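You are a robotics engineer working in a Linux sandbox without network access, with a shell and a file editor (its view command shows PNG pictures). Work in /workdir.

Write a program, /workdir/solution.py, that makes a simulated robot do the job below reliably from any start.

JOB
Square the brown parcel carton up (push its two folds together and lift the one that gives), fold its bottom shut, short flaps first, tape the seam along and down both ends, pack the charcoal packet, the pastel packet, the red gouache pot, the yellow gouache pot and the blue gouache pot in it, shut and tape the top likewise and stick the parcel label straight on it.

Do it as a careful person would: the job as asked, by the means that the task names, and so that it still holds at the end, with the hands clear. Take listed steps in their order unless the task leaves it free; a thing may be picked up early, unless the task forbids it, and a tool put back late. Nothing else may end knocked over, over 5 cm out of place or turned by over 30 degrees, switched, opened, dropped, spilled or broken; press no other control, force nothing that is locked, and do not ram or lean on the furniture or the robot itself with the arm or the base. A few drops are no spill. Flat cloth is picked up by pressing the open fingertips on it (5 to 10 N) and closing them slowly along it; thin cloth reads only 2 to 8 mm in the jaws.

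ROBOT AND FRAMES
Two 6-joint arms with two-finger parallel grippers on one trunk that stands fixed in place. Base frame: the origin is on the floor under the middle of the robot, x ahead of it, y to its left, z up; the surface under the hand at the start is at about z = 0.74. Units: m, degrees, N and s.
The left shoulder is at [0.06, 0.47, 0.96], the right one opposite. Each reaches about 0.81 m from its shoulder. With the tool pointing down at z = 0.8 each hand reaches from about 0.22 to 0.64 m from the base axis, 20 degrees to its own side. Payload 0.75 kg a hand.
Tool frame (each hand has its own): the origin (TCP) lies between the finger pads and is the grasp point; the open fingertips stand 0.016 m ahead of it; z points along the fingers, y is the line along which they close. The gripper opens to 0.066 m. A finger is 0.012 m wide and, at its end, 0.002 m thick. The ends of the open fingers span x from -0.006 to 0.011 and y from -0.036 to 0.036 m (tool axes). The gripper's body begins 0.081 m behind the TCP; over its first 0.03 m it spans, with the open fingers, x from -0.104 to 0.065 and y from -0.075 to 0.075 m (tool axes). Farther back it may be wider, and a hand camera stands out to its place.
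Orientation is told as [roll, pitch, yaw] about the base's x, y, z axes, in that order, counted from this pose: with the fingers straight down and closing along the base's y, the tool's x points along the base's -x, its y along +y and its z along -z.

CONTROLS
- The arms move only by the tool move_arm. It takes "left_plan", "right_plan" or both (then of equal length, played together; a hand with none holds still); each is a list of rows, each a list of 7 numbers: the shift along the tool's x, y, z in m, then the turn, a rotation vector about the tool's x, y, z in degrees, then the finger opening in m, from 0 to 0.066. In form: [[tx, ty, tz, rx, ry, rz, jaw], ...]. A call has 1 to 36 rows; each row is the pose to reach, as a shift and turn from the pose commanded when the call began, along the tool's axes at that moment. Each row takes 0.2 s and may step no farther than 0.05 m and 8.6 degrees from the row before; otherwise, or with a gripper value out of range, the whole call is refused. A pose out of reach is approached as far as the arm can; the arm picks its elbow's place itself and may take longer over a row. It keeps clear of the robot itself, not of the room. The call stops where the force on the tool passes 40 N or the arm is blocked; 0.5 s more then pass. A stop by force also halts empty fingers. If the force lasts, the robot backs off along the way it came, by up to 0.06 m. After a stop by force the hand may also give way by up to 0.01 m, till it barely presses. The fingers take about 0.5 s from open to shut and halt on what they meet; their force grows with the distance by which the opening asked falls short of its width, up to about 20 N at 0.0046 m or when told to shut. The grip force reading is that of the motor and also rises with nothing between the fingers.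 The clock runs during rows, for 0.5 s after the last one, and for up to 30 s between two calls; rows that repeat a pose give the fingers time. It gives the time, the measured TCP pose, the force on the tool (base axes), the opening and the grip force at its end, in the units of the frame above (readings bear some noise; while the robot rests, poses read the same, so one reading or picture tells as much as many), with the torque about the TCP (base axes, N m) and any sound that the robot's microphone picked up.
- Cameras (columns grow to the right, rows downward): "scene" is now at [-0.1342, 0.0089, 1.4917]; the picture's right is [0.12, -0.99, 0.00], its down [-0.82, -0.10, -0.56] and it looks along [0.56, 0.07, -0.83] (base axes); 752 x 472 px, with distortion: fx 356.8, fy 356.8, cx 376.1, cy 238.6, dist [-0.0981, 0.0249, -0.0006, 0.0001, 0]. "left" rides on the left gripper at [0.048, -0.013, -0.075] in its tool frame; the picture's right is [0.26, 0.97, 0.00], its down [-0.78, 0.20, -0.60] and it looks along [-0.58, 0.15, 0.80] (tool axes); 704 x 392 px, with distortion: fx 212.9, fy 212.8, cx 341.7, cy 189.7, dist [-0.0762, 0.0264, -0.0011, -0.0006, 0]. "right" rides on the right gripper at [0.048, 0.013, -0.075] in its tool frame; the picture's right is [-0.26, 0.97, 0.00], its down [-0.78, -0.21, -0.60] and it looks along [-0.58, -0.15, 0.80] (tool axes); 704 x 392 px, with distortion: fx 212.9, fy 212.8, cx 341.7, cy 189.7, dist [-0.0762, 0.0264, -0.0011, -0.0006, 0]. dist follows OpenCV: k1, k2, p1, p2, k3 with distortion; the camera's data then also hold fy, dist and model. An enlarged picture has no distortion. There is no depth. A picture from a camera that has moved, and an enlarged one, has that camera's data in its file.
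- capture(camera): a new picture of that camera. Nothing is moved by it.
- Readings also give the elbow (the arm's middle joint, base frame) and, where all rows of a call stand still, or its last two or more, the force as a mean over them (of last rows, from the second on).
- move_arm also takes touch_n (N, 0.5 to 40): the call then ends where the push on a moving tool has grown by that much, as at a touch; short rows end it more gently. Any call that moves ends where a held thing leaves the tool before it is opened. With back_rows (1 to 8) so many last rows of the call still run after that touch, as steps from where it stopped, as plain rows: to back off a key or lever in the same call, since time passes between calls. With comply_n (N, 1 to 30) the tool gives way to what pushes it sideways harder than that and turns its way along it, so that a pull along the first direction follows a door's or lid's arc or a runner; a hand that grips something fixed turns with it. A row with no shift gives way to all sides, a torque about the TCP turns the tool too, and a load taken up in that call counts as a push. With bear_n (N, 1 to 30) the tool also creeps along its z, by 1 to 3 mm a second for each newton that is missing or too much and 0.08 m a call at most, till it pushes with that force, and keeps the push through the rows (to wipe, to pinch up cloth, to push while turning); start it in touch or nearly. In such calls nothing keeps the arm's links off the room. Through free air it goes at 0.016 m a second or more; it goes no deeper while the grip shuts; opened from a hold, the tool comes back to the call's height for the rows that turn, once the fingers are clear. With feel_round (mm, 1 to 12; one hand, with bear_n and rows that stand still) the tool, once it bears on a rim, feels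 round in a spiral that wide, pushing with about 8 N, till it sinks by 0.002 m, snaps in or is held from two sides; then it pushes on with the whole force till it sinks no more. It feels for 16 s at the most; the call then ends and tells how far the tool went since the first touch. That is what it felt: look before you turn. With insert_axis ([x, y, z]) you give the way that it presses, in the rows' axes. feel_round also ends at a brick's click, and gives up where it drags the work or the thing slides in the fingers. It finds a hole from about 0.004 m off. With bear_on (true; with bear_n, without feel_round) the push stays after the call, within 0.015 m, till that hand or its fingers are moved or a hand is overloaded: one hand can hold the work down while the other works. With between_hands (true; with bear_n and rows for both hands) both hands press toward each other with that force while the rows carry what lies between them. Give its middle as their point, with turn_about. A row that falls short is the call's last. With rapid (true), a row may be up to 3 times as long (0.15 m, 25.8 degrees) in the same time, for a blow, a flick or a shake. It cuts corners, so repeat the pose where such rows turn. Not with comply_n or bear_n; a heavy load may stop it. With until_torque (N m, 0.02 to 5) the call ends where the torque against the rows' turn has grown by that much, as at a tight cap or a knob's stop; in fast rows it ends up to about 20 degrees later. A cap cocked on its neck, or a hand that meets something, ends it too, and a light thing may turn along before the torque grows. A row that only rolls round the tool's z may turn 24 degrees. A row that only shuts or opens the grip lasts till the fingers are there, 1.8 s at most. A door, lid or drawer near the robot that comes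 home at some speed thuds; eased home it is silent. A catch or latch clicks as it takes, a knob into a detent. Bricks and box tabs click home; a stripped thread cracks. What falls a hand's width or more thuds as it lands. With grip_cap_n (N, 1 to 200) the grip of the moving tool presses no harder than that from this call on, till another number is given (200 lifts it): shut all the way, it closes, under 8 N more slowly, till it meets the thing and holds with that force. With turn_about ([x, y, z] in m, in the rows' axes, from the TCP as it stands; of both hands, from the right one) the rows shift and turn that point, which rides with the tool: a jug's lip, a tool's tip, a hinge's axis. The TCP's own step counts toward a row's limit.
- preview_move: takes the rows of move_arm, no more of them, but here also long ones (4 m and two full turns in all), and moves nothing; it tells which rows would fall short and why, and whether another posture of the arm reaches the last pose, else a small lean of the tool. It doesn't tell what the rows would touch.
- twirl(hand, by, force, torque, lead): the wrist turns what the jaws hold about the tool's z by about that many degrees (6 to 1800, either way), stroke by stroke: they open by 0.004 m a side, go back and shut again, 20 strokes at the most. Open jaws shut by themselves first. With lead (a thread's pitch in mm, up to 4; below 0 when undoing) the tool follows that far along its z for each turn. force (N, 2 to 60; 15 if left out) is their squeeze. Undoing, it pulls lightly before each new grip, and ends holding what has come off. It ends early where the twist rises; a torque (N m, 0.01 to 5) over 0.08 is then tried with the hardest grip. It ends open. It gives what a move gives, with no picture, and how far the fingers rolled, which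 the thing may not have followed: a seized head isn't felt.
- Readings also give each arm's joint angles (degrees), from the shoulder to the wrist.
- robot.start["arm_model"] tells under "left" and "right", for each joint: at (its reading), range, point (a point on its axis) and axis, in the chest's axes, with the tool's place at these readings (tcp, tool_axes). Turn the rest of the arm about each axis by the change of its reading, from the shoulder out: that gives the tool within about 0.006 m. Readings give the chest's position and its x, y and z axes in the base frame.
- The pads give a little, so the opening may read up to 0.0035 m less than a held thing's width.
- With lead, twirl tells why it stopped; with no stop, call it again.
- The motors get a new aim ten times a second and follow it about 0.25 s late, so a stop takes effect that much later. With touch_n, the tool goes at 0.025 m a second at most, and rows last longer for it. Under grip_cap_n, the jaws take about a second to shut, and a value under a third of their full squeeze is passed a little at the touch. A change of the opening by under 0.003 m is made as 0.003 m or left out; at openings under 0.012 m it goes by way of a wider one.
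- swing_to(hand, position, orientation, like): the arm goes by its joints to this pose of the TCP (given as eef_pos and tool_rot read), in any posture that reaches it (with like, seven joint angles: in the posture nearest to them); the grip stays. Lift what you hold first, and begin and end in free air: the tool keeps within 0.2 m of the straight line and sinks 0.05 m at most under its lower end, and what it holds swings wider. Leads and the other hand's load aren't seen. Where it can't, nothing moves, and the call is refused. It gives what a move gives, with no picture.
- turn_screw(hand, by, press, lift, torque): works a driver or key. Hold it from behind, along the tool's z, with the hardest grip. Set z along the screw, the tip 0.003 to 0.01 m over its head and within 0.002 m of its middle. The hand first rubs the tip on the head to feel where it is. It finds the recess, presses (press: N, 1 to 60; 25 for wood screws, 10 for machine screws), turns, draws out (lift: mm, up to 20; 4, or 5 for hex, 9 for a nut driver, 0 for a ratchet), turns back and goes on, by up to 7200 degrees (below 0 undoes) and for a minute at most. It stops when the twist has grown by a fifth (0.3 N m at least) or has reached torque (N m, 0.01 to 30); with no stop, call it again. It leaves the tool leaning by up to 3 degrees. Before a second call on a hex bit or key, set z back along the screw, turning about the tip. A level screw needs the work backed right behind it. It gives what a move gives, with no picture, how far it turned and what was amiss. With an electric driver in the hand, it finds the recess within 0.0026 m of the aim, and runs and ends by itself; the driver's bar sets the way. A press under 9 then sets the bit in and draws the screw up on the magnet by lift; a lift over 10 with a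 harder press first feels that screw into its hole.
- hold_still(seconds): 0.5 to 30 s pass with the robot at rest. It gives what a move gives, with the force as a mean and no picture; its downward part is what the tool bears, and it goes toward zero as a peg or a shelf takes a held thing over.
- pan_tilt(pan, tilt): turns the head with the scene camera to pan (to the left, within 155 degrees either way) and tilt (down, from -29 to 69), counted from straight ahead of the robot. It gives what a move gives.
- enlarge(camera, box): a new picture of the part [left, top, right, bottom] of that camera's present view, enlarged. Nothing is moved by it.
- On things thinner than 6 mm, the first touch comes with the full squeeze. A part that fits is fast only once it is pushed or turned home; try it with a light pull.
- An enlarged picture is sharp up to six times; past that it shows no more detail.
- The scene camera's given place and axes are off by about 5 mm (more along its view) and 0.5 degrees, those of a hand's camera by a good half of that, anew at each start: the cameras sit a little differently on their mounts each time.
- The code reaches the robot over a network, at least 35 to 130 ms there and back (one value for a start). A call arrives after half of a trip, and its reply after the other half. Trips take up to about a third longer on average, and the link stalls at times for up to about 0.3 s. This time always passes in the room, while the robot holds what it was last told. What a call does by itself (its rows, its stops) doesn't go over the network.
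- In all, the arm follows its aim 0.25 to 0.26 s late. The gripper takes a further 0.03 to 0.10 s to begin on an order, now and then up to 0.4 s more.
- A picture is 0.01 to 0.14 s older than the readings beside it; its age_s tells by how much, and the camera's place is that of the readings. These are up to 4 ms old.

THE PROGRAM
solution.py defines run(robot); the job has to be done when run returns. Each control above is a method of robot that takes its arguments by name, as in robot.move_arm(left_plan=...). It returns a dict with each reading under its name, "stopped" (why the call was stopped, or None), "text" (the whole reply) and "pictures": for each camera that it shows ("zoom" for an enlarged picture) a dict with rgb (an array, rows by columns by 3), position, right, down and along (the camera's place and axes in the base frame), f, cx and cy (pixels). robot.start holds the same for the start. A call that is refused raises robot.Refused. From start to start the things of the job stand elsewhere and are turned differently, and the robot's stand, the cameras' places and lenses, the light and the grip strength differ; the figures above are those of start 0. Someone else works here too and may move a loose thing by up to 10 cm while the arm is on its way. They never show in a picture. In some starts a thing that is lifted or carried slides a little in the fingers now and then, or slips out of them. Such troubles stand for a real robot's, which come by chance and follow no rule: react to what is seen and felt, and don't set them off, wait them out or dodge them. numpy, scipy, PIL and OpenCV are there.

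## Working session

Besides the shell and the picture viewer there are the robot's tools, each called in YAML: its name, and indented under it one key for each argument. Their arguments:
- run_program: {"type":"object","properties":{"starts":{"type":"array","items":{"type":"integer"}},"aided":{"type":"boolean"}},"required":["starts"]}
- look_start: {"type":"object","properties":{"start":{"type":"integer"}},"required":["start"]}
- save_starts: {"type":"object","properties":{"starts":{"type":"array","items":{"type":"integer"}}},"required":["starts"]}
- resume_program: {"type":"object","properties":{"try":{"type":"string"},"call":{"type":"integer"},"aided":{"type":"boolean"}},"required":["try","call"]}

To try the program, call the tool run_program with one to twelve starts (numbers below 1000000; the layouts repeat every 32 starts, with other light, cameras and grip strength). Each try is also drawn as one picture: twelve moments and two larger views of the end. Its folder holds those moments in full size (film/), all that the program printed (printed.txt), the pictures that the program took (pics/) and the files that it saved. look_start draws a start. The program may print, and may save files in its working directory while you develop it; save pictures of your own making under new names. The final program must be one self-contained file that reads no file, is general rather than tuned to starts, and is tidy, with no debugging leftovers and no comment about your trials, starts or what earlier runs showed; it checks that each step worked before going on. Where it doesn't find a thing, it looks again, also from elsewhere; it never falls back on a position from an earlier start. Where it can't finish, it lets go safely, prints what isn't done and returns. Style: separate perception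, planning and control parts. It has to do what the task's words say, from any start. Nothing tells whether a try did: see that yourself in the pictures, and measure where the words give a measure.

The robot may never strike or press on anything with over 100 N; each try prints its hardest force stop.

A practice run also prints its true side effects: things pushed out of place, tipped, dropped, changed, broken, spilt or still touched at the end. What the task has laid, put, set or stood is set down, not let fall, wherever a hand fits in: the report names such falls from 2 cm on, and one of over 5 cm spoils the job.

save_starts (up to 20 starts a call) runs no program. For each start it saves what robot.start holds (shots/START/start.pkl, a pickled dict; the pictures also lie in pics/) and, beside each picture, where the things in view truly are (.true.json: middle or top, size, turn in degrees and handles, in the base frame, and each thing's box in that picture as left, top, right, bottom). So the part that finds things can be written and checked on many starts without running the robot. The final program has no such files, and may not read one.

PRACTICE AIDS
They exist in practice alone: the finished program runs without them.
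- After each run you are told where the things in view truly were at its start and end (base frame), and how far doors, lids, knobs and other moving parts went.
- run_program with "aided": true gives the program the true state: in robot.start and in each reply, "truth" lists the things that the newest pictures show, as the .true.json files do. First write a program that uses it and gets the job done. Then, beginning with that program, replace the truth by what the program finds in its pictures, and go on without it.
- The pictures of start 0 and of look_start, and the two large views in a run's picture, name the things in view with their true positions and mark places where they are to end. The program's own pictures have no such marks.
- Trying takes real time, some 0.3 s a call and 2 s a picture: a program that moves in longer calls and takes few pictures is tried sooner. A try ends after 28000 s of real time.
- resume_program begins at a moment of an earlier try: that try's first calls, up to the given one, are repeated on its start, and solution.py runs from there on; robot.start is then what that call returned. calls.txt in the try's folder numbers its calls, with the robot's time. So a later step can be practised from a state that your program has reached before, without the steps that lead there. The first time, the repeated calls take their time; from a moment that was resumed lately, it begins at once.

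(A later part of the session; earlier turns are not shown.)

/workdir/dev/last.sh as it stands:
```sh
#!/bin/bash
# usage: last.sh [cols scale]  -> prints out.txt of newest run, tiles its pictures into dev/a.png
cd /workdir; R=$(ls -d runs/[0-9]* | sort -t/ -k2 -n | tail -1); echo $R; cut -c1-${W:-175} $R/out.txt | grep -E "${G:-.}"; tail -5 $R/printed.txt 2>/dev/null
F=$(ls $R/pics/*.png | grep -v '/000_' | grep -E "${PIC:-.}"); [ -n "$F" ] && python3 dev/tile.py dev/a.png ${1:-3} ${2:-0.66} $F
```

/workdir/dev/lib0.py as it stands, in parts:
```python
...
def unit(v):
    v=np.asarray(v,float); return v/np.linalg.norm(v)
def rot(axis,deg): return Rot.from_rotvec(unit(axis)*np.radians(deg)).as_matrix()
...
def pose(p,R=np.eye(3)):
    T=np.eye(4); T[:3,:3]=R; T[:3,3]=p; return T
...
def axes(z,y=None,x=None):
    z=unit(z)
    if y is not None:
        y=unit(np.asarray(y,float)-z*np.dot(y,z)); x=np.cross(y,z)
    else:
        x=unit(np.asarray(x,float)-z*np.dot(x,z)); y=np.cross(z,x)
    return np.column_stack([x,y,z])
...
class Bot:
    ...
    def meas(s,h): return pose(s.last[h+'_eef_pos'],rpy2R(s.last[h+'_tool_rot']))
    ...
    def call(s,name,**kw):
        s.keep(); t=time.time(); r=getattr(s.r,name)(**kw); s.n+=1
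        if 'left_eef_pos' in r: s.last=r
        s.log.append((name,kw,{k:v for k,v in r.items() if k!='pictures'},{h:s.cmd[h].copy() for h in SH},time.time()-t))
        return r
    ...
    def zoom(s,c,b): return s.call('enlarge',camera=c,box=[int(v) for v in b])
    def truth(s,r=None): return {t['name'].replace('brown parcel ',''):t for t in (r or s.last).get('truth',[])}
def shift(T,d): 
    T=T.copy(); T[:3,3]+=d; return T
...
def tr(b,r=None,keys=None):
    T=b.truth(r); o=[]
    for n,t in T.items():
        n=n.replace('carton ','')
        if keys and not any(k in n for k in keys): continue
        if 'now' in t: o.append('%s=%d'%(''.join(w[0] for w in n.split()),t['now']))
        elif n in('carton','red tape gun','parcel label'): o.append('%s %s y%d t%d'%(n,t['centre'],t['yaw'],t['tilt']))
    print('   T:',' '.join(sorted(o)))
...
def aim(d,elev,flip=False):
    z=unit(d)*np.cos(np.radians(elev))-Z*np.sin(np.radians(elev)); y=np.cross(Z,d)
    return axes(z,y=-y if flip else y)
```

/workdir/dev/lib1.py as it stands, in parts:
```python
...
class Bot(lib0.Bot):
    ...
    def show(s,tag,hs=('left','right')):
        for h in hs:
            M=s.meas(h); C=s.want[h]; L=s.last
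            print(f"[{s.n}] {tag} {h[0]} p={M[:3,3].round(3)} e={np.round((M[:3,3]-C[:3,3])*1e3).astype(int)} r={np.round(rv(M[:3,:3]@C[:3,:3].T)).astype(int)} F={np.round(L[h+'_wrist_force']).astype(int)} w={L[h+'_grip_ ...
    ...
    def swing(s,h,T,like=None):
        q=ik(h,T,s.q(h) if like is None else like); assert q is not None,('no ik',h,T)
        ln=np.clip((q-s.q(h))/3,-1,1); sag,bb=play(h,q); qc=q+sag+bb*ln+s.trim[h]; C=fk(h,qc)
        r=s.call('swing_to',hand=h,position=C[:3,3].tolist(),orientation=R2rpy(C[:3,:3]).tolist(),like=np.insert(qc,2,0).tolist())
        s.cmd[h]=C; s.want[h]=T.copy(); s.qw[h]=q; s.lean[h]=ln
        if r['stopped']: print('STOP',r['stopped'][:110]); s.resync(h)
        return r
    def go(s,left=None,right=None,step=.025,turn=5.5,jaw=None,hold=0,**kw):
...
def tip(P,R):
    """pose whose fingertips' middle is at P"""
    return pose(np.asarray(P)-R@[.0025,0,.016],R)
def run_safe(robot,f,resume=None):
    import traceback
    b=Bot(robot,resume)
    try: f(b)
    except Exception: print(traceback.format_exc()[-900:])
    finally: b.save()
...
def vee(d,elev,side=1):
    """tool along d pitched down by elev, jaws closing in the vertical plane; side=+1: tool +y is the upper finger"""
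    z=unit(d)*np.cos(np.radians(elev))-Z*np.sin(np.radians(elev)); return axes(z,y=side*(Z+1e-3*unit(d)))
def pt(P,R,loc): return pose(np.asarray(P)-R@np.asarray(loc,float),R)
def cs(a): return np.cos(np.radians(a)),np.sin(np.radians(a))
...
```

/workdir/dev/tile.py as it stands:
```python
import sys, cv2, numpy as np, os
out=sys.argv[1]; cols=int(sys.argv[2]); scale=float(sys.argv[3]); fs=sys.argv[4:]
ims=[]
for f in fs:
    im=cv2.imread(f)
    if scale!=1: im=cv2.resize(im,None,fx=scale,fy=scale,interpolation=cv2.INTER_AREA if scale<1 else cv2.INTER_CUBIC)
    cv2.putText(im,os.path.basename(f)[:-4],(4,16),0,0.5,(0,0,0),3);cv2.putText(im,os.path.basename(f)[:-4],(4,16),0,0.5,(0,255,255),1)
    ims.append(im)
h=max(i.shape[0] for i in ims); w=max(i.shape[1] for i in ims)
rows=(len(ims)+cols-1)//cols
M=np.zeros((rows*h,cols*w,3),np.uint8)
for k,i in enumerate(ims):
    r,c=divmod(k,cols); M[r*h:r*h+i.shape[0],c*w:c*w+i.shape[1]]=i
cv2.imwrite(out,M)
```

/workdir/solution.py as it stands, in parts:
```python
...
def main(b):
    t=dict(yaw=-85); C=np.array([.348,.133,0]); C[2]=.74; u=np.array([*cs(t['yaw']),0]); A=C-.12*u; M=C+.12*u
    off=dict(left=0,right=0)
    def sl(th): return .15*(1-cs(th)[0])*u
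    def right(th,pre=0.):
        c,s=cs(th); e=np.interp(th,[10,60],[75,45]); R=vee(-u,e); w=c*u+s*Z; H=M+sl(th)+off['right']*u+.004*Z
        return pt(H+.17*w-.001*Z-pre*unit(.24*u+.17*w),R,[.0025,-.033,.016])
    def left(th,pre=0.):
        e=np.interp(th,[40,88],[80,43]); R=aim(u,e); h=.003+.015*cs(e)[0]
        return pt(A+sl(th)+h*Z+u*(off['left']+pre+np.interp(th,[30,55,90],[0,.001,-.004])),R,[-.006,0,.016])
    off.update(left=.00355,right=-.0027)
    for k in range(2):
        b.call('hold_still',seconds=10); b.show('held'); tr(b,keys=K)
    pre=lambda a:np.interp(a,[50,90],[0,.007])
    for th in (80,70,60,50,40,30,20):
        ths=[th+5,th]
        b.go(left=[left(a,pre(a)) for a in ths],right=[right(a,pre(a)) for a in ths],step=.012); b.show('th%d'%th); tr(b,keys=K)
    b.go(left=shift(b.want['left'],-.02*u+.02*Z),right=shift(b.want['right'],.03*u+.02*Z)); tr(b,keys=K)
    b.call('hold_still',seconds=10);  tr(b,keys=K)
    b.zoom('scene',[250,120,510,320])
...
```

resume_program:
  try: "017_start3"
  call: 10
  aided: true

```text
start 3: the program ran to its end; ended at 56 s after 12 calls; force stops 4, the hardest at 52 N; side effects: none; picture: runs/018_start3/film.png
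truly, at the start (base frame, m): brown parcel carton middle [0.348, 0.133, 0.742], turned -85.0 degrees; charcoal packet middle [0.249, 0.374, 0.76], turned 102.0 degrees; brown parcel carton inside top [0.303, 0.129, 0.828], turned -85.0 degrees; pastel packet middle [0.332, 0.392, 0.759], turned 102.0 degrees; red gouache pot middle [0.484, 0.471, 0.774], turned 102.0 degrees; yellow gouache pot middle [0.503, 0.383, 0.774], turned 102.0 degrees; blue gouache pot middle [0.42, 0.411, 0.774], turned 102.0 degrees; parcel label middle [0.424, -0.48, 0.815], turned -74.0 degrees; label feeder middle [0.449, -0.473, 0.777], turned -74.0 degrees; red tape gun middle [0.353, -0.305, 0.769], turned 6.0 degrees; parcel goods board middle [0.371, 0.4, 0.744], turned 102.0 degrees; brown parcel carton left top flap middle [0.434, 0.176, 0.749], turned to 0.0 degrees (shut 90.0, open 0.0); carton leaflet middle [0.718, -0.321, 0.873], turned -86.0 degrees; small canvas middle [0.63, 0.72, 0.869], turned -3.0 degrees; brown parcel carton left wall middle [0.345, 0.168, 0.749], turned to 2.0 degrees (shut 90.0, open 0.0); brown parcel carton front top flap middle [0.441, 0.141, 0.742], turned to 0.0 degrees (shut 90.0, open 0.0)
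truly, at the end (base frame, m): brown parcel carton middle [0.357, 0.022, 0.742], turned -83.0 degrees; charcoal packet middle [0.249, 0.374, 0.76], turned 102.0 degrees; brown parcel carton inside top [0.313, 0.017, 0.828], turned -83.0 degrees; pastel packet middle [0.332, 0.392, 0.759], turned 102.0 degrees; red gouache pot middle [0.484, 0.471, 0.774], turned 102.0 degrees; yellow gouache pot middle [0.503, 0.383, 0.774], turned 102.0 degrees; blue gouache pot middle [0.42, 0.411, 0.774], turned 102.0 degrees; parcel label middle [0.424, -0.48, 0.815], turned -74.0 degrees; brown parcel carton back wall middle [0.373, -0.097, 0.866], turned to 135.1 degrees (shut 90.0, open 0.0); brown parcel carton back top flap middle [0.466, -0.085, 0.866], turned to 0.0 degrees (shut 90.0, open 0.0); brown parcel carton back bottom flap middle [0.28, -0.109, 0.866], turned to 0.0 degrees (shut 90.0, open 0.0); brown parcel carton left wall middle [0.35, 0.083, 0.805], turned to 44.9 degrees (shut 90.0, open 0.0); parcel goods board middle [0.371, 0.4, 0.744], turned 102.0 degrees; brown parcel carton right wall middle [0.38, -0.158, 0.802], turned to 44.9 degrees (shut 90.0, open 0.0); brown parcel carton left top flap middle [0.439, 0.094, 0.805], turned to 0.0 degrees (shut 90.0, open 0.0); brown parcel carton left bottom flap middle [0.261, 0.072, 0.805], turned to 0.0 degrees (shut 90.0, open 0.0)
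truly, parts that move: brown parcel carton left top flap turns from 90 (shut) to 0 (open) degrees: 0 at the start, 0 to 0 on the way, 0 at the end; brown parcel carton left wall turns from 90 (shut) to 0 (open) degrees: 2 at the start, 2 to 102.4 on the way, 44.9 at the end; brown parcel carton front top flap turns from 90 (shut) to 0 (open) degrees: 0 at the start, 0 to 0 on the way, 0 at the end; brown parcel carton left bottom flap turns from 90 (shut) to 0 (open) degrees: 0 at the start, 0 to 0 on the way, 0 at the end; brown parcel carton front bottom flap turns from 90 (shut) to 0 (open) degrees: 0 at the start, 0 to 0 on the way, 0 at the end; brown parcel carton back wall turns from 90 (shut) to 0 (open) degrees: 178 at the start, 77.6 to 178 on the way, 135.1 at the end; brown parcel carton right wall turns from 90 (shut) to 0 (open) degrees: 2 at the start, 2 to 102.4 on the way, 44.9 at the end; brown parcel carton right top flap turns from 90 (shut) to 0 (open) degrees: -0 at the start, -0 to -0 on the way, -0 at the end
```

```bash
cd /workdir; W=90 dev/last.sh 2 0.7 | head -50; python3 dev/tile.py dev/a.png 3 .7 runs/017_start3/pics/*zoom.png runs/018_start3/pics/*zoom.png
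```

```text
runs/018_start3
[11] held l p=[0.359 0.117 0.766] e=[9 5 5] r=[-1  0  2] F=[-3 10  4] w=66.1 g=0 q=[  36  
[11] held r p=[ 0.377 -0.116  0.951] e=[5 0 7] r=[ 0 -2  0] F=[ 2 -8 -3] w=66.1 g=0 q=[ 33
   T: bw=79 carton [0.366, -0.036, 0.752] y-83 t2 lw=101 rw=101
[12] held l p=[0.358 0.116 0.765] e=[9 4 5] r=[-1  0  2] F=[-1 10  1] w=66.1 g=0 q=[  36  
[12] held r p=[ 0.378 -0.116  0.953] e=[6 0 9] r=[ 0 -2  0] F=[ 3 -8 -2] w=66.1 g=0 q=[ 33
   T: bw=77 carton [0.366, -0.041, 0.753] y-83 t2 lw=102 rw=102
[13] th80 l p=[0.352 0.138 0.767] e=[4 1 6] r=[-1 -1  0] F=[  7  -5 -10] w=66.1 g=0 q=[  3
[13] th80 r p=[ 0.374 -0.116  0.95 ] e=[1 4 8] r=[ 1 -1  0] F=[ 9  6 -2] w=66.1 g=0 q=[ 33
   T: bw=90 carton [0.359, -0.001, 0.748] y-83 t2 lw=89 rw=89
[14] th70 l p=[0.349 0.162 0.767] e=[ 4 -1  6] r=[-1 -1  0] F=[ 6 -6 -9] w=66.1 g=0 q=[  3
[14] th70 r p=[ 0.375 -0.117  0.95 ] e=[ 2  8 14] r=[ 2 -1  0] F=[ 2  1 13] w=65.1 g=0 q=[
   T: bw=95 carton [0.356, 0.007, 0.742] y-84 t0 lw=84 rw=84
[15] th60 l p=[0.348 0.184 0.768] e=[5 0 6] r=[-1 -1  1] F=[ 7 -4 -7] w=66.1 g=0 q=[  36  
[15] th60 r p=[ 0.375 -0.117  0.949] e=[ 2 13 25] r=[ 3 -1 -1] F=[ 2  1 22] w=64.0 g=0 q=[
   T: bw=95 carton [0.356, 0.007, 0.742] y-84 t0 lw=84 rw=84
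[16] th50 l p=[0.344 0.206 0.766] e=[2 0 5] r=[-1  0  0] F=[-2  2 -7] w=66.1 g=0 q=[ 36  2
[16] th50 r p=[ 0.376 -0.114  0.944] e=[ 2 17 38] r=[ 5 -2 -1] F=[-10  -8  30] w=63.0 g=0 
   T: bw=94 carton [0.356, 0.007, 0.742] y-84 t0 lw=85 rw=85
STOP stopped in row 2 (right hand): the force on the tool passed its limit at 47 N (the re
[17] th40 l p=[0.344 0.211 0.768] e=[0 0 0] r=[0 0 0] F=[ 4 -3  1] w=66.1 g=0 q=[ 37  24 1
[17] th40 r p=[ 0.377 -0.108  0.948] e=[0 0 0] r=[0 0 0] F=[3 3 2] w=66.1 g=0 q=[ 36  13 1
   T: bw=95 carton [0.357, 0.01, 0.742] y-83 t0 lw=84 rw=84
STOP stopped in row 6 (right hand): the force on the tool passed its limit at 52 N (the re
[18] th30 l p=[0.343 0.222 0.764] e=[0 0 0] r=[0 0 0] F=[ 0 -1  1] w=66.1 g=0 q=[ 36  24 1
[18] th30 r p=[ 0.378 -0.111  0.945] e=[0 0 0] r=[0 0 0] F=[3 3 1] w=64.8 g=0 q=[ 36  13 1
   T: bw=98 carton [0.357, 0.016, 0.742] y-83 t0 lw=81 rw=81
STOP stopped in row 7 (right hand): the force on the tool passed its limit at 41 N (the re
[19] th20 l p=[0.346 0.23  0.767] e=[0 0 0] r=[0 0 0] F=[-1  2  2] w=66.1 g=0 q=[ 36  23 1
[19] th20 r p=[ 0.381 -0.109  0.944] e=[0 0 0] r=[0 0 0] F=[3 4 0] w=66.1 g=0 q=[ 38  13 1
   T: bw=100 carton [0.357, 0.022, 0.742] y-83 t0 lw=79 rw=79
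   T: bw=134 carton [0.357, 0.022, 0.742] y-83 t0 lw=45 rw=45
   T: bw=135 carton [0.357, 0.022, 0.742] y-83 t0 lw=44 rw=44
```

View /workdir/dev/a.png

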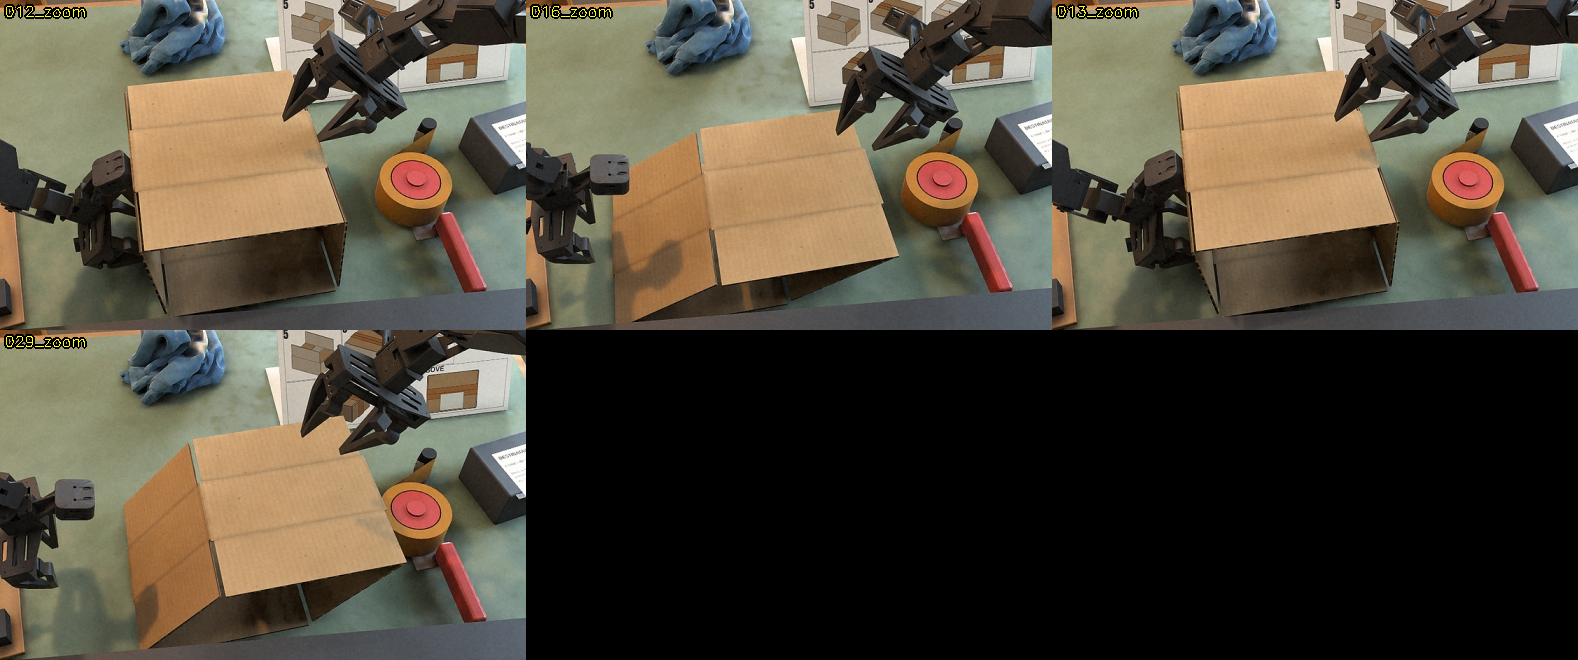

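```bash
cd /workdir
python3 - <<'E'
s=open('/workdir/solution.py').read()
a=s.index("    off.update(left=.00355"); 
s=s[:a]+'''    loc=np.array([.0025,-.033,.016,1]); P0=(b.meas('right')@loc)[:3]; print(P0)
    H=P0-.17*(cs(95)[0]*u+cs(95)[1]*Z); H[2]=.744
    def arc(th,pre):
        c,s=cs(th); return pt(H+(.17-pre)*(c*u+s*Z),vee(-u,np.interp(th,[95,130],[45,60])),loc[:3])
    b.go(right=arc(95,.008),step=.01); b.show('press'); tr(b,keys=K)
    b.go(left=[shift(b.want['left'],-.05*u+.02*Z),shift(b.want['left'],-.12*u+.20*Z)]); b.show('loff',['right']); tr(b,keys=K)
    pre=lambda a:np.interp(a,[95,125],[.008,0.002])
    for top in (135,145,155):
        for ths in (range(100,116,5),range(120,top+1,5)):
            b.go(right=[arc(a,pre(a)) for a in ths],step=.015); b.show('th%d'%ths[-1],['right']); tr(b,keys=K)
        b.call('hold_still',seconds=5); b.show('held',['right']); tr(b,keys=K)
        if top==135: b.zoom('scene',[230,120,510,320])
        b.go(right=[arc(a,np.interp(a,[95,125],[.004,0.002])) for a in range(top-5,94,-5)],step=.015); b.show('back',['right']); tr(b,keys=K)
        if top==135:
            b.go(right=arc(95,-.025),step=.01); b.show('free',['right']); tr(b,keys=K); b.call('hold_still',seconds=3); tr(b,keys=K); b.zoom('scene',[230,120,510,320]); break
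def run(robot): run_safe(robot,main,(17,10))
'''
open('/workdir/solution.py','w').write(s)
E
```

```text
(no output)
```

resume_program:
  try: "017_start3"
  call: 10
  aided: true

```text
start 3: the program ran to its end; ended at 36 s after 10 calls; force stops 0; side effects: none; picture: runs/019_start3/film.png
truly, at the start (base frame, m): brown parcel carton middle [0.348, 0.133, 0.742], turned -85.0 degrees; charcoal packet middle [0.249, 0.374, 0.76], turned 102.0 degrees; brown parcel carton inside top [0.303, 0.129, 0.828], turned -85.0 degrees; pastel packet middle [0.332, 0.392, 0.759], turned 102.0 degrees; red gouache pot middle [0.484, 0.471, 0.774], turned 102.0 degrees; yellow gouache pot middle [0.503, 0.383, 0.774], turned 102.0 degrees; blue gouache pot middle [0.42, 0.411, 0.774], turned 102.0 degrees; parcel label middle [0.424, -0.48, 0.815], turned -74.0 degrees; label feeder middle [0.449, -0.473, 0.777], turned -74.0 degrees; red tape gun middle [0.353, -0.305, 0.769], turned 6.0 degrees; parcel goods board middle [0.371, 0.4, 0.744], turned 102.0 degrees; brown parcel carton left top flap middle [0.434, 0.176, 0.749], turned to 0.0 degrees (shut 90.0, open 0.0); carton leaflet middle [0.718, -0.321, 0.873], turned -86.0 degrees; small canvas middle [0.63, 0.72, 0.869], turned -3.0 degrees; brown parcel carton left wall middle [0.345, 0.168, 0.749], turned to 2.0 degrees (shut 90.0, open 0.0); brown parcel carton front top flap middle [0.441, 0.141, 0.742], turned to 0.0 degrees (shut 90.0, open 0.0)
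truly, at the end (base frame, m): brown parcel carton middle [0.374, 0.164, 0.745], turned -98.0 degrees; charcoal packet middle [0.249, 0.374, 0.76], turned 102.0 degrees; brown parcel carton inside top [0.329, 0.168, 0.832], turned -98.0 degrees; pastel packet middle [0.332, 0.392, 0.759], turned 102.0 degrees; red gouache pot middle [0.484, 0.471, 0.774], turned 102.0 degrees; yellow gouache pot middle [0.503, 0.383, 0.774], turned 102.0 degrees; blue gouache pot middle [0.42, 0.411, 0.774], turned 102.0 degrees; parcel label middle [0.424, -0.48, 0.815], turned -74.0 degrees; brown parcel carton left bottom flap middle [0.291, 0.222, 0.792], turned to -0.1 degrees (shut 90.0, open 0.0); brown parcel carton left wall middle [0.38, 0.209, 0.792], turned to 29.4 degrees (shut 90.0, open 0.0); brown parcel carton back wall middle [0.352, 0.015, 0.828], turned to 150.6 degrees (shut 90.0, open 0.0); brown parcel carton back top flap middle [0.445, 0.001, 0.828], turned to 0.4 degrees (shut 90.0, open 0.0); brown parcel carton right top flap middle [0.434, -0.043, 0.782], turned to 1.0 degrees (shut 90.0, open 0.0); brown parcel carton right wall middle [0.345, -0.03, 0.782], turned to 29.4 degrees (shut 90.0, open 0.0); brown parcel carton left top flap middle [0.469, 0.196, 0.792], turned to 0.1 degrees (shut 90.0, open 0.0); brown parcel carton front bottom flap middle [0.281, 0.177, 0.746], turned to 1.2 degrees (shut 90.0, open 0.0)
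truly, parts that move: brown parcel carton left top flap turns from 90 (shut) to 0 (open) degrees: 0 at the start, 0 to 0.1 on the way, 0.1 at the end; brown parcel carton left wall turns from 90 (shut) to 0 (open) degrees: 2 at the start, 2 to 96.1 on the way, 29.4 at the end; brown parcel carton front top flap turns from 90 (shut) to 0 (open) degrees: 0 at the start, 0 to 0.6 on the way, 0.6 at the end; brown parcel carton back wall turns from 90 (shut) to 0 (open) degrees: 84.2 at the start, 83.9 to 150.6 on the way, 150.6 at the end; brown parcel carton left bottom flap turns from 90 (shut) to 0 (open) degrees: 0 at the start, -0.1 to 0 on the way, -0.1 at the end; brown parcel carton right wall turns from 90 (shut) to 0 (open) degrees: 95.8 at the start, 29.4 to 96.1 on the way, 29.4 at the end; brown parcel carton back top flap turns from 90 (shut) to 0 (open) degrees: -0 at the start, -0 to 0.4 on the way, 0.4 at the end; brown parcel carton back bottom flap turns from 90 (shut) to 0 (open) degrees: 0 at the start, 0 to 0.1 on the way, 0.1 at the end
```

```bash
cd /workdir; W=100 dev/last.sh 3 0.7 | head -50
```

```text
runs/019_start3
[ 0.3752 -0.1277  0.9135]
[11] press l p=[0.358 0.119 0.765] e=[8 6 5] r=[0 0 2] F=[-7 13  6] w=66.1 g=0 q=[  36   35  120  10
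[11] press r p=[ 0.381 -0.117  0.948] e=[4 0 8] r=[ 0 -1  0] F=[-10 -13   5] w=66.1 g=0 q=[ 33  14 1
   T: bw=83 carton [0.364, -0.021, 0.748] y-82 t3 lw=96 rw=96
[12] loff r p=[ 0.38  -0.113  0.947] e=[3 3 7] r=[ 1 -1  0] F=[-7 -5 -1] w=66.1 g=0 q=[ 33  14 105  
   T: bw=115 carton [0.354, 0.128, 0.866] y-81 t45 lw=64 rw=64
[13] th115 r p=[ 0.372 -0.051  0.935] e=[0 4 8] r=[ 1 -1  0] F=[-7 -8  1] w=66.1 g=0 q=[43 21 93 40 
   T: bw=150 carton [0.374, 0.164, 0.745] y-98 t2 lw=29 rw=29
[14] th135 r p=[0.368 0.002 0.902] e=[1 6 9] r=[ 1 -1  0] F=[ -8 -10   1] w=66.1 g=0 q=[50 31 80 28 
   T: bw=150 carton [0.374, 0.164, 0.745] y-98 t2 lw=29 rw=29
[15] held r p=[0.369 0.004 0.903] e=[ 2  8 10] r=[ 1 -1  0] F=[-5 -7  1] w=66.1 g=0 q=[50 32 80 28 4
   T: bw=150 carton [0.374, 0.164, 0.745] y-98 t2 lw=29 rw=29
[17] back r p=[ 0.377 -0.11   0.95 ] e=[1 6 6] r=[ 1 -1  0] F=[ 8  8 -3] w=66.1 g=0 q=[ 34  14 105  
   T: bw=150 carton [0.374, 0.164, 0.745] y-98 t2 lw=29 rw=29
[18] free r p=[ 0.377 -0.108  0.977] e=[1 5 4] r=[ 1 -1  0] F=[ 0 -1 -6] w=66.1 g=0 q=[ 34  12 102  
   T: bw=150 carton [0.374, 0.164, 0.745] y-98 t2 lw=29 rw=29
   T: bw=150 carton [0.374, 0.164, 0.745] y-98 t2 lw=29 rw=29
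```

View /workdir/dev/a.png

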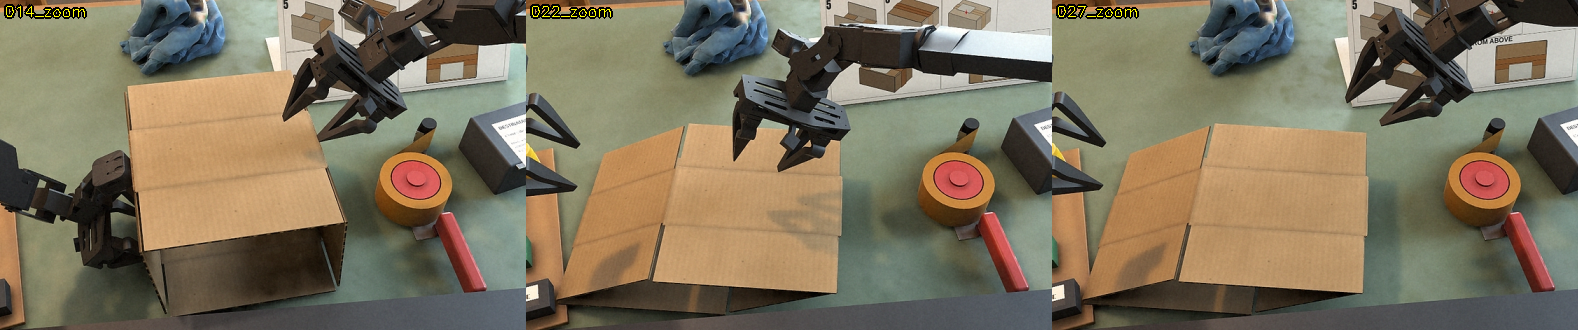

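```bash
cd /workdir
python3 - <<'E'
s=open('/workdir/solution.py').read()
a=s.index("    loc=np.array"); 
s=s[:a]+'''    lr=np.array([.0025,-.033,.016,1]); ll=np.array([-.006,0,.016,1]); P0=(b.meas('right')@lr)[:3]; L0=(b.meas('left')@ll)[:3]; print(P0,L0)
    H=M+sl(90)+.004*Z; print(H)
    def both(th,pre):
        c,s=cs(th-90); Bp=H+.17*Z; Ap=H+.24*(-c*u+s*Z)+.013*Z-.004*u; d=unit(Bp-Ap)
        return pt(Ap+pre*d,aim(u,np.interp(th,[90,120],[43,25])),ll[:3]),pt(Bp-pre*d,vee(-u,np.interp(th,[90,140],[45,25])),lr[:3])
    def go(ths,pre=.005):
        W=[both(a,pre) for a in ths]; b.go(left=[w[0] for w in W],right=[w[1] for w in W],step=.015); b.show('th%d'%ths[-1]); tr(b,keys=K)
    go([95,100,105]); go([110,115,120]); go([125,130,135]); go([140,145])
    b.call('hold_still',seconds=5); tr(b,keys=K); b.zoom('scene',[230,100,510,320])
    go(range(140,109,-5),.003); go(range(105,89,-5),.001)
    b.go(left=shift(b.want['left'],-.04*u+.02*Z),right=shift(b.want['right'],.05*u+.02*Z),step=.01); tr(b,keys=K)
    b.call('hold_still',seconds=3); tr(b,keys=K); b.zoom('scene',[230,100,510,320])
def run(robot): run_safe(robot,main,(17,10))
'''
open('/workdir/solution.py','w').write(s)
E
```

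```text
(no output)
```

resume_program:
  try: "017_start3"
  call: 10
  aided: true

```text
start 3: the program ran to its end; ended at 38 s after 11 calls; force stops 1, the hardest at 40 N; side effects: none; picture: runs/020_start3/film.png
truly, at the start (base frame, m): brown parcel carton middle [0.348, 0.133, 0.742], turned -85.0 degrees; charcoal packet middle [0.249, 0.374, 0.76], turned 102.0 degrees; brown parcel carton inside top [0.303, 0.129, 0.828], turned -85.0 degrees; pastel packet middle [0.332, 0.392, 0.759], turned 102.0 degrees; red gouache pot middle [0.484, 0.471, 0.774], turned 102.0 degrees; yellow gouache pot middle [0.503, 0.383, 0.774], turned 102.0 degrees; blue gouache pot middle [0.42, 0.411, 0.774], turned 102.0 degrees; parcel label middle [0.424, -0.48, 0.815], turned -74.0 degrees; label feeder middle [0.449, -0.473, 0.777], turned -74.0 degrees; red tape gun middle [0.353, -0.305, 0.769], turned 6.0 degrees; parcel goods board middle [0.371, 0.4, 0.744], turned 102.0 degrees; brown parcel carton left top flap middle [0.434, 0.176, 0.749], turned to 0.0 degrees (shut 90.0, open 0.0); carton leaflet middle [0.718, -0.321, 0.873], turned -86.0 degrees; small canvas middle [0.63, 0.72, 0.869], turned -3.0 degrees; brown parcel carton left wall middle [0.345, 0.168, 0.749], turned to 2.0 degrees (shut 90.0, open 0.0); brown parcel carton front top flap middle [0.441, 0.141, 0.742], turned to 0.0 degrees (shut 90.0, open 0.0)
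truly, at the end (base frame, m): brown parcel carton middle [0.36, -0.021, 0.742], turned -85.0 degrees; charcoal packet middle [0.249, 0.374, 0.76], turned 102.0 degrees; pastel packet middle [0.332, 0.392, 0.759], turned 102.0 degrees; red gouache pot middle [0.484, 0.471, 0.774], turned 102.0 degrees; yellow gouache pot middle [0.503, 0.383, 0.774], turned 102.0 degrees; blue gouache pot middle [0.42, 0.411, 0.774], turned 102.0 degrees; parcel label middle [0.424, -0.48, 0.815], turned -74.0 degrees; brown parcel carton left wall middle [0.351, 0.083, 0.827], turned to 78.3 degrees (shut 90.0, open 0.0); brown parcel carton left bottom flap middle [0.261, 0.075, 0.827], turned to 0.0 degrees (shut 90.0, open 0.0); brown parcel carton left top flap middle [0.44, 0.091, 0.827], turned to 0.0 degrees (shut 90.0, open 0.0); brown parcel carton back wall middle [0.363, -0.056, 0.912], turned to 101.7 degrees (shut 90.0, open 0.0); brown parcel carton right wall middle [0.372, -0.16, 0.827], turned to 78.3 degrees (shut 90.0, open 0.0); brown parcel carton back top flap middle [0.456, -0.047, 0.912], turned to 0.0 degrees (shut 90.0, open 0.0); brown parcel carton back bottom flap middle [0.269, -0.064, 0.912], turned to 0.1 degrees (shut 90.0, open 0.0); brown parcel carton right top flap middle [0.462, -0.152, 0.826], turned to -0.0 degrees (shut 90.0, open 0.0); brown parcel carton right bottom flap middle [0.282, -0.168, 0.826], turned to -0.0 degrees (shut 90.0, open 0.0)
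truly, parts that move: brown parcel carton left top flap turns from 90 (shut) to 0 (open) degrees: 0 at the start, 0 to 0 on the way, 0 at the end; brown parcel carton left wall turns from 90 (shut) to 0 (open) degrees: 2 at the start, 2 to 135 on the way, 78.3 at the end; brown parcel carton front top flap turns from 90 (shut) to 0 (open) degrees: 0 at the start, 0 to 0.6 on the way, 0.6 at the end; brown parcel carton back wall turns from 90 (shut) to 0 (open) degrees: 84.2 at the start, 45 to 101.7 on the way, 101.7 at the end; brown parcel carton left bottom flap turns from 90 (shut) to 0 (open) degrees: 0 at the start, 0 to 0 on the way, 0 at the end; brown parcel carton right wall turns from 90 (shut) to 0 (open) degrees: 95.8 at the start, 78.3 to 135 on the way, 78.3 at the end; brown parcel carton back top flap turns from 90 (shut) to 0 (open) degrees: -0 at the start, -0 to -0 on the way, 0 at the end; brown parcel carton back bottom flap turns from 90 (shut) to 0 (open) degrees: 0 at the start, 0 to 0.1 on the way, 0.1 at the end
```

```bash
cd /workdir; W=100 dev/last.sh 3 0.7 | head -50
```

```text
runs/020_start3
[ 0.3752 -0.1277  0.9135] [0.3599 0.1047 0.7589]
[ 0.3715 -0.136   0.744 ]
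[11] th105 l p=[0.353 0.113 0.83 ] e=[3 2 5] r=[0 0 0] F=[ 7 -6 -8] w=66.1 g=0 q=[  35   27  124  10
[11] th105 r p=[ 0.374 -0.118  0.954] e=[1 4 6] r=[ 1 -1  0] F=[6 4 2] w=66.1 g=0 q=[ 31  13 109  64
   T: bw=69 carton [0.366, -0.022, 0.782] y-83 t17 lw=110 rw=110
[12] th120 l p=[0.353 0.09  0.882] e=[1 3 3] r=[0 0 0] F=[-1  3 -8] w=66.1 g=0 q=[  36   23  123  11
[12] th120 r p=[ 0.375 -0.122  0.956] e=[2 4 6] r=[ 1 -1  0] F=[1 2 3] w=66.1 g=0 q=[ 29  14 112  73
   T: bw=55 carton [0.365, -0.035, 0.809] y-82 t30 lw=124 rw=124
[13] th135 l p=[0.361 0.059 0.927] e=[ 6 10 -1] r=[0 0 1] F=[-2 13 -8] w=65.8 g=0 q=[  39   19  116 
[13] th135 r p=[ 0.382 -0.132  0.955] e=[ 8 -2  4] r=[ 0 -2 -1] F=[ 4 -8  4] w=66.1 g=0 q=[ 26  15 1
   T: bw=45 carton [0.369, -0.05, 0.831] y-83 t43 lw=135 rw=135
STOP stopped in row 4 (left hand): the force on the tool passed its limit at 40 N (the readings are 
[14] th145 l p=[0.374 0.037 0.952] e=[0 0 0] r=[0 0 0] F=[ 3 -1  0] w=66.1 g=0 q=[  41   19  110   9
[14] th145 r p=[ 0.396 -0.153  0.95 ] e=[0 0 0] r=[0 0 0] F=[ 1 -1  1] w=66.1 g=0 q=[ 22  16 115  81
   T: bw=45 carton [0.383, -0.056, 0.842] y-82 t53 lw=135 rw=135
   T: bw=45 carton [0.382, -0.056, 0.842] y-82 t53 lw=134 rw=134
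[17] th110 l p=[0.352 0.104 0.853] e=[ 2 -3 10] r=[-1  0  0] F=[ 1 -2  2] w=66.1 g=0 q=[  35   25  1
[17] th110 r p=[ 0.376 -0.126  0.957] e=[2 0 8] r=[ 1 -1  0] F=[ 0 -2 -6] w=66.1 g=0 q=[ 29  13 110 
   T: bw=68 carton [0.36, -0.027, 0.791] y-84 t24 lw=111 rw=111
[18] th90 l p=[0.352 0.119 0.774] e=[ 3 -3 10] r=[-1 -1  0] F=[-7  6  4] w=66.1 g=0 q=[  36   33  12
[18] th90 r p=[ 0.375 -0.122  0.957] e=[2 1 9] r=[1 0 0] F=[-1 -2 -6] w=66.1 g=0 q=[ 32  12 106  55 
   T: bw=100 carton [0.36, -0.022, 0.75] y-85 t4 lw=79 rw=79
   T: bw=101 carton [0.36, -0.021, 0.742] y-85 t0 lw=78 rw=78
   T: bw=101 carton [0.36, -0.021, 0.742] y-85 t0 lw=78 rw=78
```

View /workdir/dev/a.png

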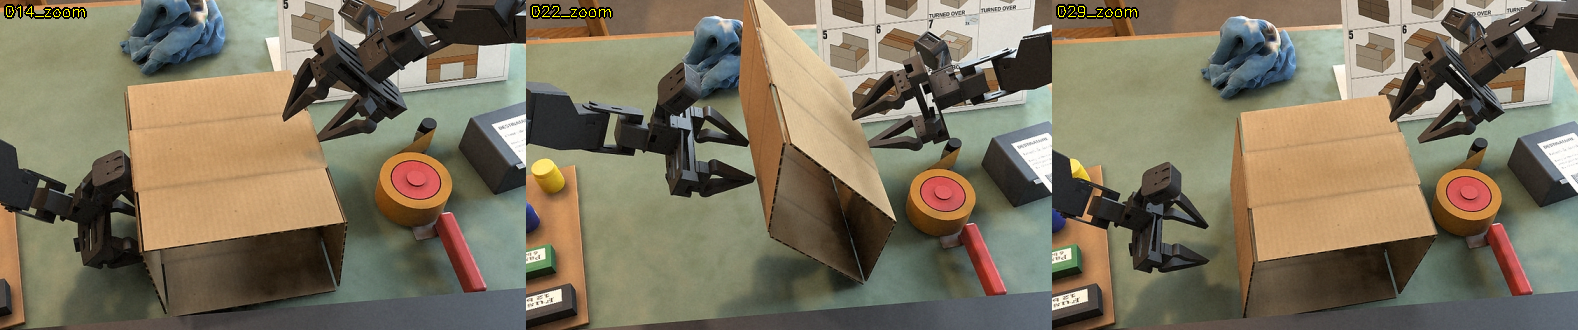

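```bash
cd /workdir
cat >> dev/lib1.py <<'E'
def wallhand(F,sgn,tilt,pre,half=.124,da=0.,flip=False,ax=0):
    """two fingertips on the wall at sgn*half along frame axis ax; closing along frame z; tilt>0: hand comes from +(other axis)"""
    n=sgn*F[:3,ax]; v=F[:3,1-ax]; c,s=cs(tilt); z=-(c*n+s*v); x=-(c*v-s*n)
    R=axes(z,x=-x if flip else x)
    return tip(F[:3,3]+n*(half-pre+.0085*abs(s))+da*F[:3,2],R)
E
python3 - <<'E'
s=open('/workdir/solution.py').read()
a=s.index("    lr=np.array"); 
s=s[:a]+'''    lr=np.array([.0025,-.033,.016,1]); ll=np.array([-.006,0,.016,1])
    H=M+sl(90)+.004*Z
    def both(th,pre):
        c,s=cs(th-90); Bp=H+.17*Z; Ap=H+.24*(-c*u+s*Z)+.013*Z-.004*u; d=unit(Bp-Ap)
        return pt(Ap+pre*d,aim(u,np.interp(th,[90,120],[43,25])),ll[:3]),pt(Bp-pre*d,vee(-u,np.interp(th,[90,140],[45,25])),lr[:3])
    def go(ths,pre=.005):
        W=[both(a,pre) for a in ths]; b.go(left=[w[0] for w in W],right=[w[1] for w in W],step=.015); tr(b,keys=K)
    b.call('hold_still',seconds=30); tr(b,keys=K)
    go(range(130,109,-5),.003); go(range(105,84,-5),.001)
    b.go(left=shift(b.want['left'],-.04*u+.04*Z),right=shift(b.want['right'],.05*u+.01*Z),step=.01); b.zoom('scene',[230,100,510,320]); tr(b,keys=K)
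    T=b.truth(); t=T['carton']; u=np.array([*cs(t['yaw']),0]); th=T['carton left wall']['now']
    c=np.array(t['centre'])+.002*Z+.085*(cs(th)[0]*u+cs(th)[1]*Z)
    F=pose(c,np.column_stack([u,Z,np.cross(u,Z)]))   # z of frame -> bottom flaps
    def hands(F,tilt,pre): return wallhand(F,-1,tilt,pre),wallhand(F,1,tilt,pre)
    def mv(W,**k): b.go(left=[w[0] for w in W],right=[w[1] for w in W],**k)
    l,r=hands(F,30,-.03); b.go(left=l,jaw=dict(left=.056,right=.056)); b.swing('right',shift(r,.07*Z)); b.go(right=r); b.show('ready')
    mv([hands(F,30,.008)],step=.012); b.show('squeeze'); tr(b,keys=K)
    def G(s):
        R=rot(Z,(-65-t['yaw'])*s)@rot(u,ROLL*90*s)@F[:3,:3]; return pose(np.array([.37,.04,.92]),R)
    ROLL=1 if (rot(u,90)@F[:3,2])[2]>0 else -1
    mv([hands(shift(F,.05*Z),25,.008),hands(G(0),15,.008)],step=.02); b.show('lift'); tr(b,keys=K)
    mv([hands(G(s),15-30*s,.008) for s in np.linspace(0,1,10)[1:]],step=.02); b.show('rolled'); tr(b,keys=K)
    b.zoom('scene',[230,60,510,320])
    E=G(1); E[2,3]=.74+.135-.002
    mv([hands(E,-15,.008)],step=.012); b.show('down'); tr(b,keys=K)
    mv([hands(E,-15,-.03)],step=.012); b.zoom('scene',[230,60,510,320]); tr(b)
def run(robot): run_safe(robot,main,(20,13))
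'''
open('/workdir/solution.py','w').write(s)
E
```

```text
(no output)
```

resume_program:
  try: "020_start3"
  call: 13
  aided: true

```text
start 3: the program ran to its end; ended at 74 s after 15 calls; force stops 0; side effects: none; picture: runs/021_start3/film.png
truly, at the start (base frame, m): brown parcel carton middle [0.348, 0.133, 0.742], turned -85.0 degrees; charcoal packet middle [0.249, 0.374, 0.76], turned 102.0 degrees; brown parcel carton inside top [0.303, 0.129, 0.828], turned -85.0 degrees; pastel packet middle [0.332, 0.392, 0.759], turned 102.0 degrees; red gouache pot middle [0.484, 0.471, 0.774], turned 102.0 degrees; yellow gouache pot middle [0.503, 0.383, 0.774], turned 102.0 degrees; blue gouache pot middle [0.42, 0.411, 0.774], turned 102.0 degrees; parcel label middle [0.424, -0.48, 0.815], turned -74.0 degrees; label feeder middle [0.449, -0.473, 0.777], turned -74.0 degrees; red tape gun middle [0.353, -0.305, 0.769], turned 6.0 degrees; parcel goods board middle [0.371, 0.4, 0.744], turned 102.0 degrees; brown parcel carton left top flap middle [0.434, 0.176, 0.749], turned to 0.0 degrees (shut 90.0, open 0.0); carton leaflet middle [0.718, -0.321, 0.873], turned -86.0 degrees; small canvas middle [0.63, 0.72, 0.869], turned -3.0 degrees; brown parcel carton left wall middle [0.345, 0.168, 0.749], turned to 2.0 degrees (shut 90.0, open 0.0); brown parcel carton front top flap middle [0.441, 0.141, 0.742], turned to 0.0 degrees (shut 90.0, open 0.0)
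truly, at the end (base frame, m): brown parcel carton middle [0.342, 0.101, 0.742], turned -59.0 degrees; charcoal packet middle [0.249, 0.374, 0.76], turned 102.0 degrees; brown parcel carton inside top [0.304, 0.078, 0.828], turned -59.0 degrees; pastel packet middle [0.332, 0.392, 0.759], turned 102.0 degrees; red gouache pot middle [0.484, 0.471, 0.774], turned 102.0 degrees; yellow gouache pot middle [0.503, 0.383, 0.774], turned 102.0 degrees; blue gouache pot middle [0.42, 0.411, 0.774], turned 102.0 degrees; parcel label middle [0.424, -0.48, 0.815], turned -74.0 degrees; brown parcel carton left wall middle [0.302, 0.166, 0.817], turned to 57.8 degrees (shut 90.0, open 0.0); brown parcel carton right wall middle [0.429, -0.041, 0.815], turned to 57.8 degrees (shut 90.0, open 0.0); brown parcel carton left top flap middle [0.379, 0.213, 0.817], turned to 0.0 degrees (shut 90.0, open 0.0); brown parcel carton left bottom flap middle [0.226, 0.119, 0.816], turned to 1.5 degrees (shut 90.0, open 0.0); brown parcel carton right bottom flap middle [0.352, -0.088, 0.814], turned to -0.1 degrees (shut 90.0, open 0.0); brown parcel carton right top flap middle [0.505, 0.005, 0.814], turned to -0.1 degrees (shut 90.0, open 0.0); brown parcel carton back wall middle [0.389, 0.024, 0.889], turned to 122.2 degrees (shut 90.0, open 0.0); brown parcel carton back bottom flap middle [0.309, -0.025, 0.889], turned to 0.1 degrees (shut 90.0, open 0.0)
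truly, parts that move: brown parcel carton left top flap turns from 90 (shut) to 0 (open) degrees: 0 at the start, 0 to 0 on the way, 0 at the end; brown parcel carton left wall turns from 90 (shut) to 0 (open) degrees: 2 at the start, 2 to 135 on the way, 57.8 at the end; brown parcel carton front top flap turns from 90 (shut) to 0 (open) degrees: 0 at the start, 0 to 0.6 on the way, 0.6 at the end; brown parcel carton back wall turns from 90 (shut) to 0 (open) degrees: 84.2 at the start, 45 to 139.9 on the way, 122.2 at the end; brown parcel carton left bottom flap turns from 90 (shut) to 0 (open) degrees: 0 at the start, 0 to 2.6 on the way, 1.5 at the end; brown parcel carton right wall turns from 90 (shut) to 0 (open) degrees: 95.8 at the start, 40.1 to 135 on the way, 57.8 at the end; brown parcel carton back top flap turns from 90 (shut) to 0 (open) degrees: -0 at the start, -0 to -0 on the way, 0 at the end; brown parcel carton back bottom flap turns from 90 (shut) to 0 (open) degrees: 0 at the start, 0 to 0.1 on the way, 0.1 at the end
```

```bash
cd /workdir; W=150 dev/last.sh 3 0.7 | head -50
```

```text
runs/021_start3
   T: bw=45 carton [0.367, -0.045, 0.835] y-87 t49 lw=135 rw=135
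   T: bw=66 carton [0.36, -0.024, 0.79] y-84 t24 lw=113 rw=113
   T: bw=96 carton [0.362, -0.023, 0.745] y-86 t1 lw=83 rw=83
   T: bw=97 carton [0.362, -0.023, 0.742] y-86 t0 lw=82 rw=82
[21] ready l p=[0.355 0.136 0.847] e=[4 0 8] r=[-1 -1  0] F=[-2  1 -4] w=56.0 g=0 q=[  30   25  127  106   48 -149] 
[21] ready r p=[ 0.377 -0.205  0.841] e=[ 2 -1  2] r=[0 0 0] F=[0 0 4] w=56.0 g=0 q=[  16   27  123   84   58 -145] 
[22] squeeze l p=[0.357 0.103 0.845] e=[4 4 6] r=[0 0 1] F=[-7  9  5] w=56.0 g=0 q=[  34   27  122  108   45 -146] 
[22] squeeze r p=[ 0.373 -0.17   0.836] e=[ 1 -4 -2] r=[0 0 0] F=[-8 -7  4] w=56.0 g=0 q=[  22   28  121   88   55 -144] 
   T: bw=110 carton [0.361, -0.022, 0.759] y-87 t8 lw=70 rw=70
[23] lift l p=[0.362 0.174 0.934] e=[1 2 8] r=[ 0 -1  0] F=[ 9 -4 -5] w=56.0 g=0 q=[  20   16  131  102   65 -147] 
[23] lift r p=[ 0.379 -0.094  0.926] e=[ 0 -1  0] r=[0 0 0] F=[-8 -6  3] w=56.0 g=0 q=[  29   25  114   99   62 -138] 
   T: bw=109 carton [0.359, 0.05, 0.771] y-86 t14 lw=70 rw=70
JUMP left [ 46.6737  22.7693 151.6194 172.8023  85.8858 -95.8065] [ 49.1834  22.0272 152.0003  -2.7342 -84.8155  87.0426]
[24] rolled l p=[0.319 0.164 0.932] e=[ 7  3 12] r=[ 0 -5 -2] F=[ 6 -3 -8] w=55.6 g=0 q=[ 48  21 152 176  85 -93] 
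[24] rolled r p=[ 0.426 -0.084  0.917] e=[ 1 -1 -3] r=[0 0 0] F=[ 7  3 -8] w=56.0 g=0 q=[ 25  42  97 102  80 -50] 
   T: bw=127 carton [0.343, 0.091, 0.774] y-60 t15 lw=52 rw=52
[26] down l p=[0.322 0.162 0.892] e=[10  2 19] r=[-2 -5 -2] F=[-1  0  7] w=55.3 g=0 q=[ 47  34 148 175  97 -93] 
[26] down r p=[ 0.436 -0.09   0.875] e=[10 -8  2] r=[ 0  0 -2] F=[-6 -8  6] w=56.0 g=0 q=[ 24  48  95 103  81 -54] 
   T: bw=139 carton [0.337, 0.108, 0.768] y-57 t13 lw=40 rw=40
   T: bbf=0 bw=122 carton [0.342, 0.101, 0.742] y-59 t0 lbf=1 ltf=0 lw=57 parcel label [0.424, -0.48, 0.815] y-74 t0 rbf=0 rtf=0 rw=57
```

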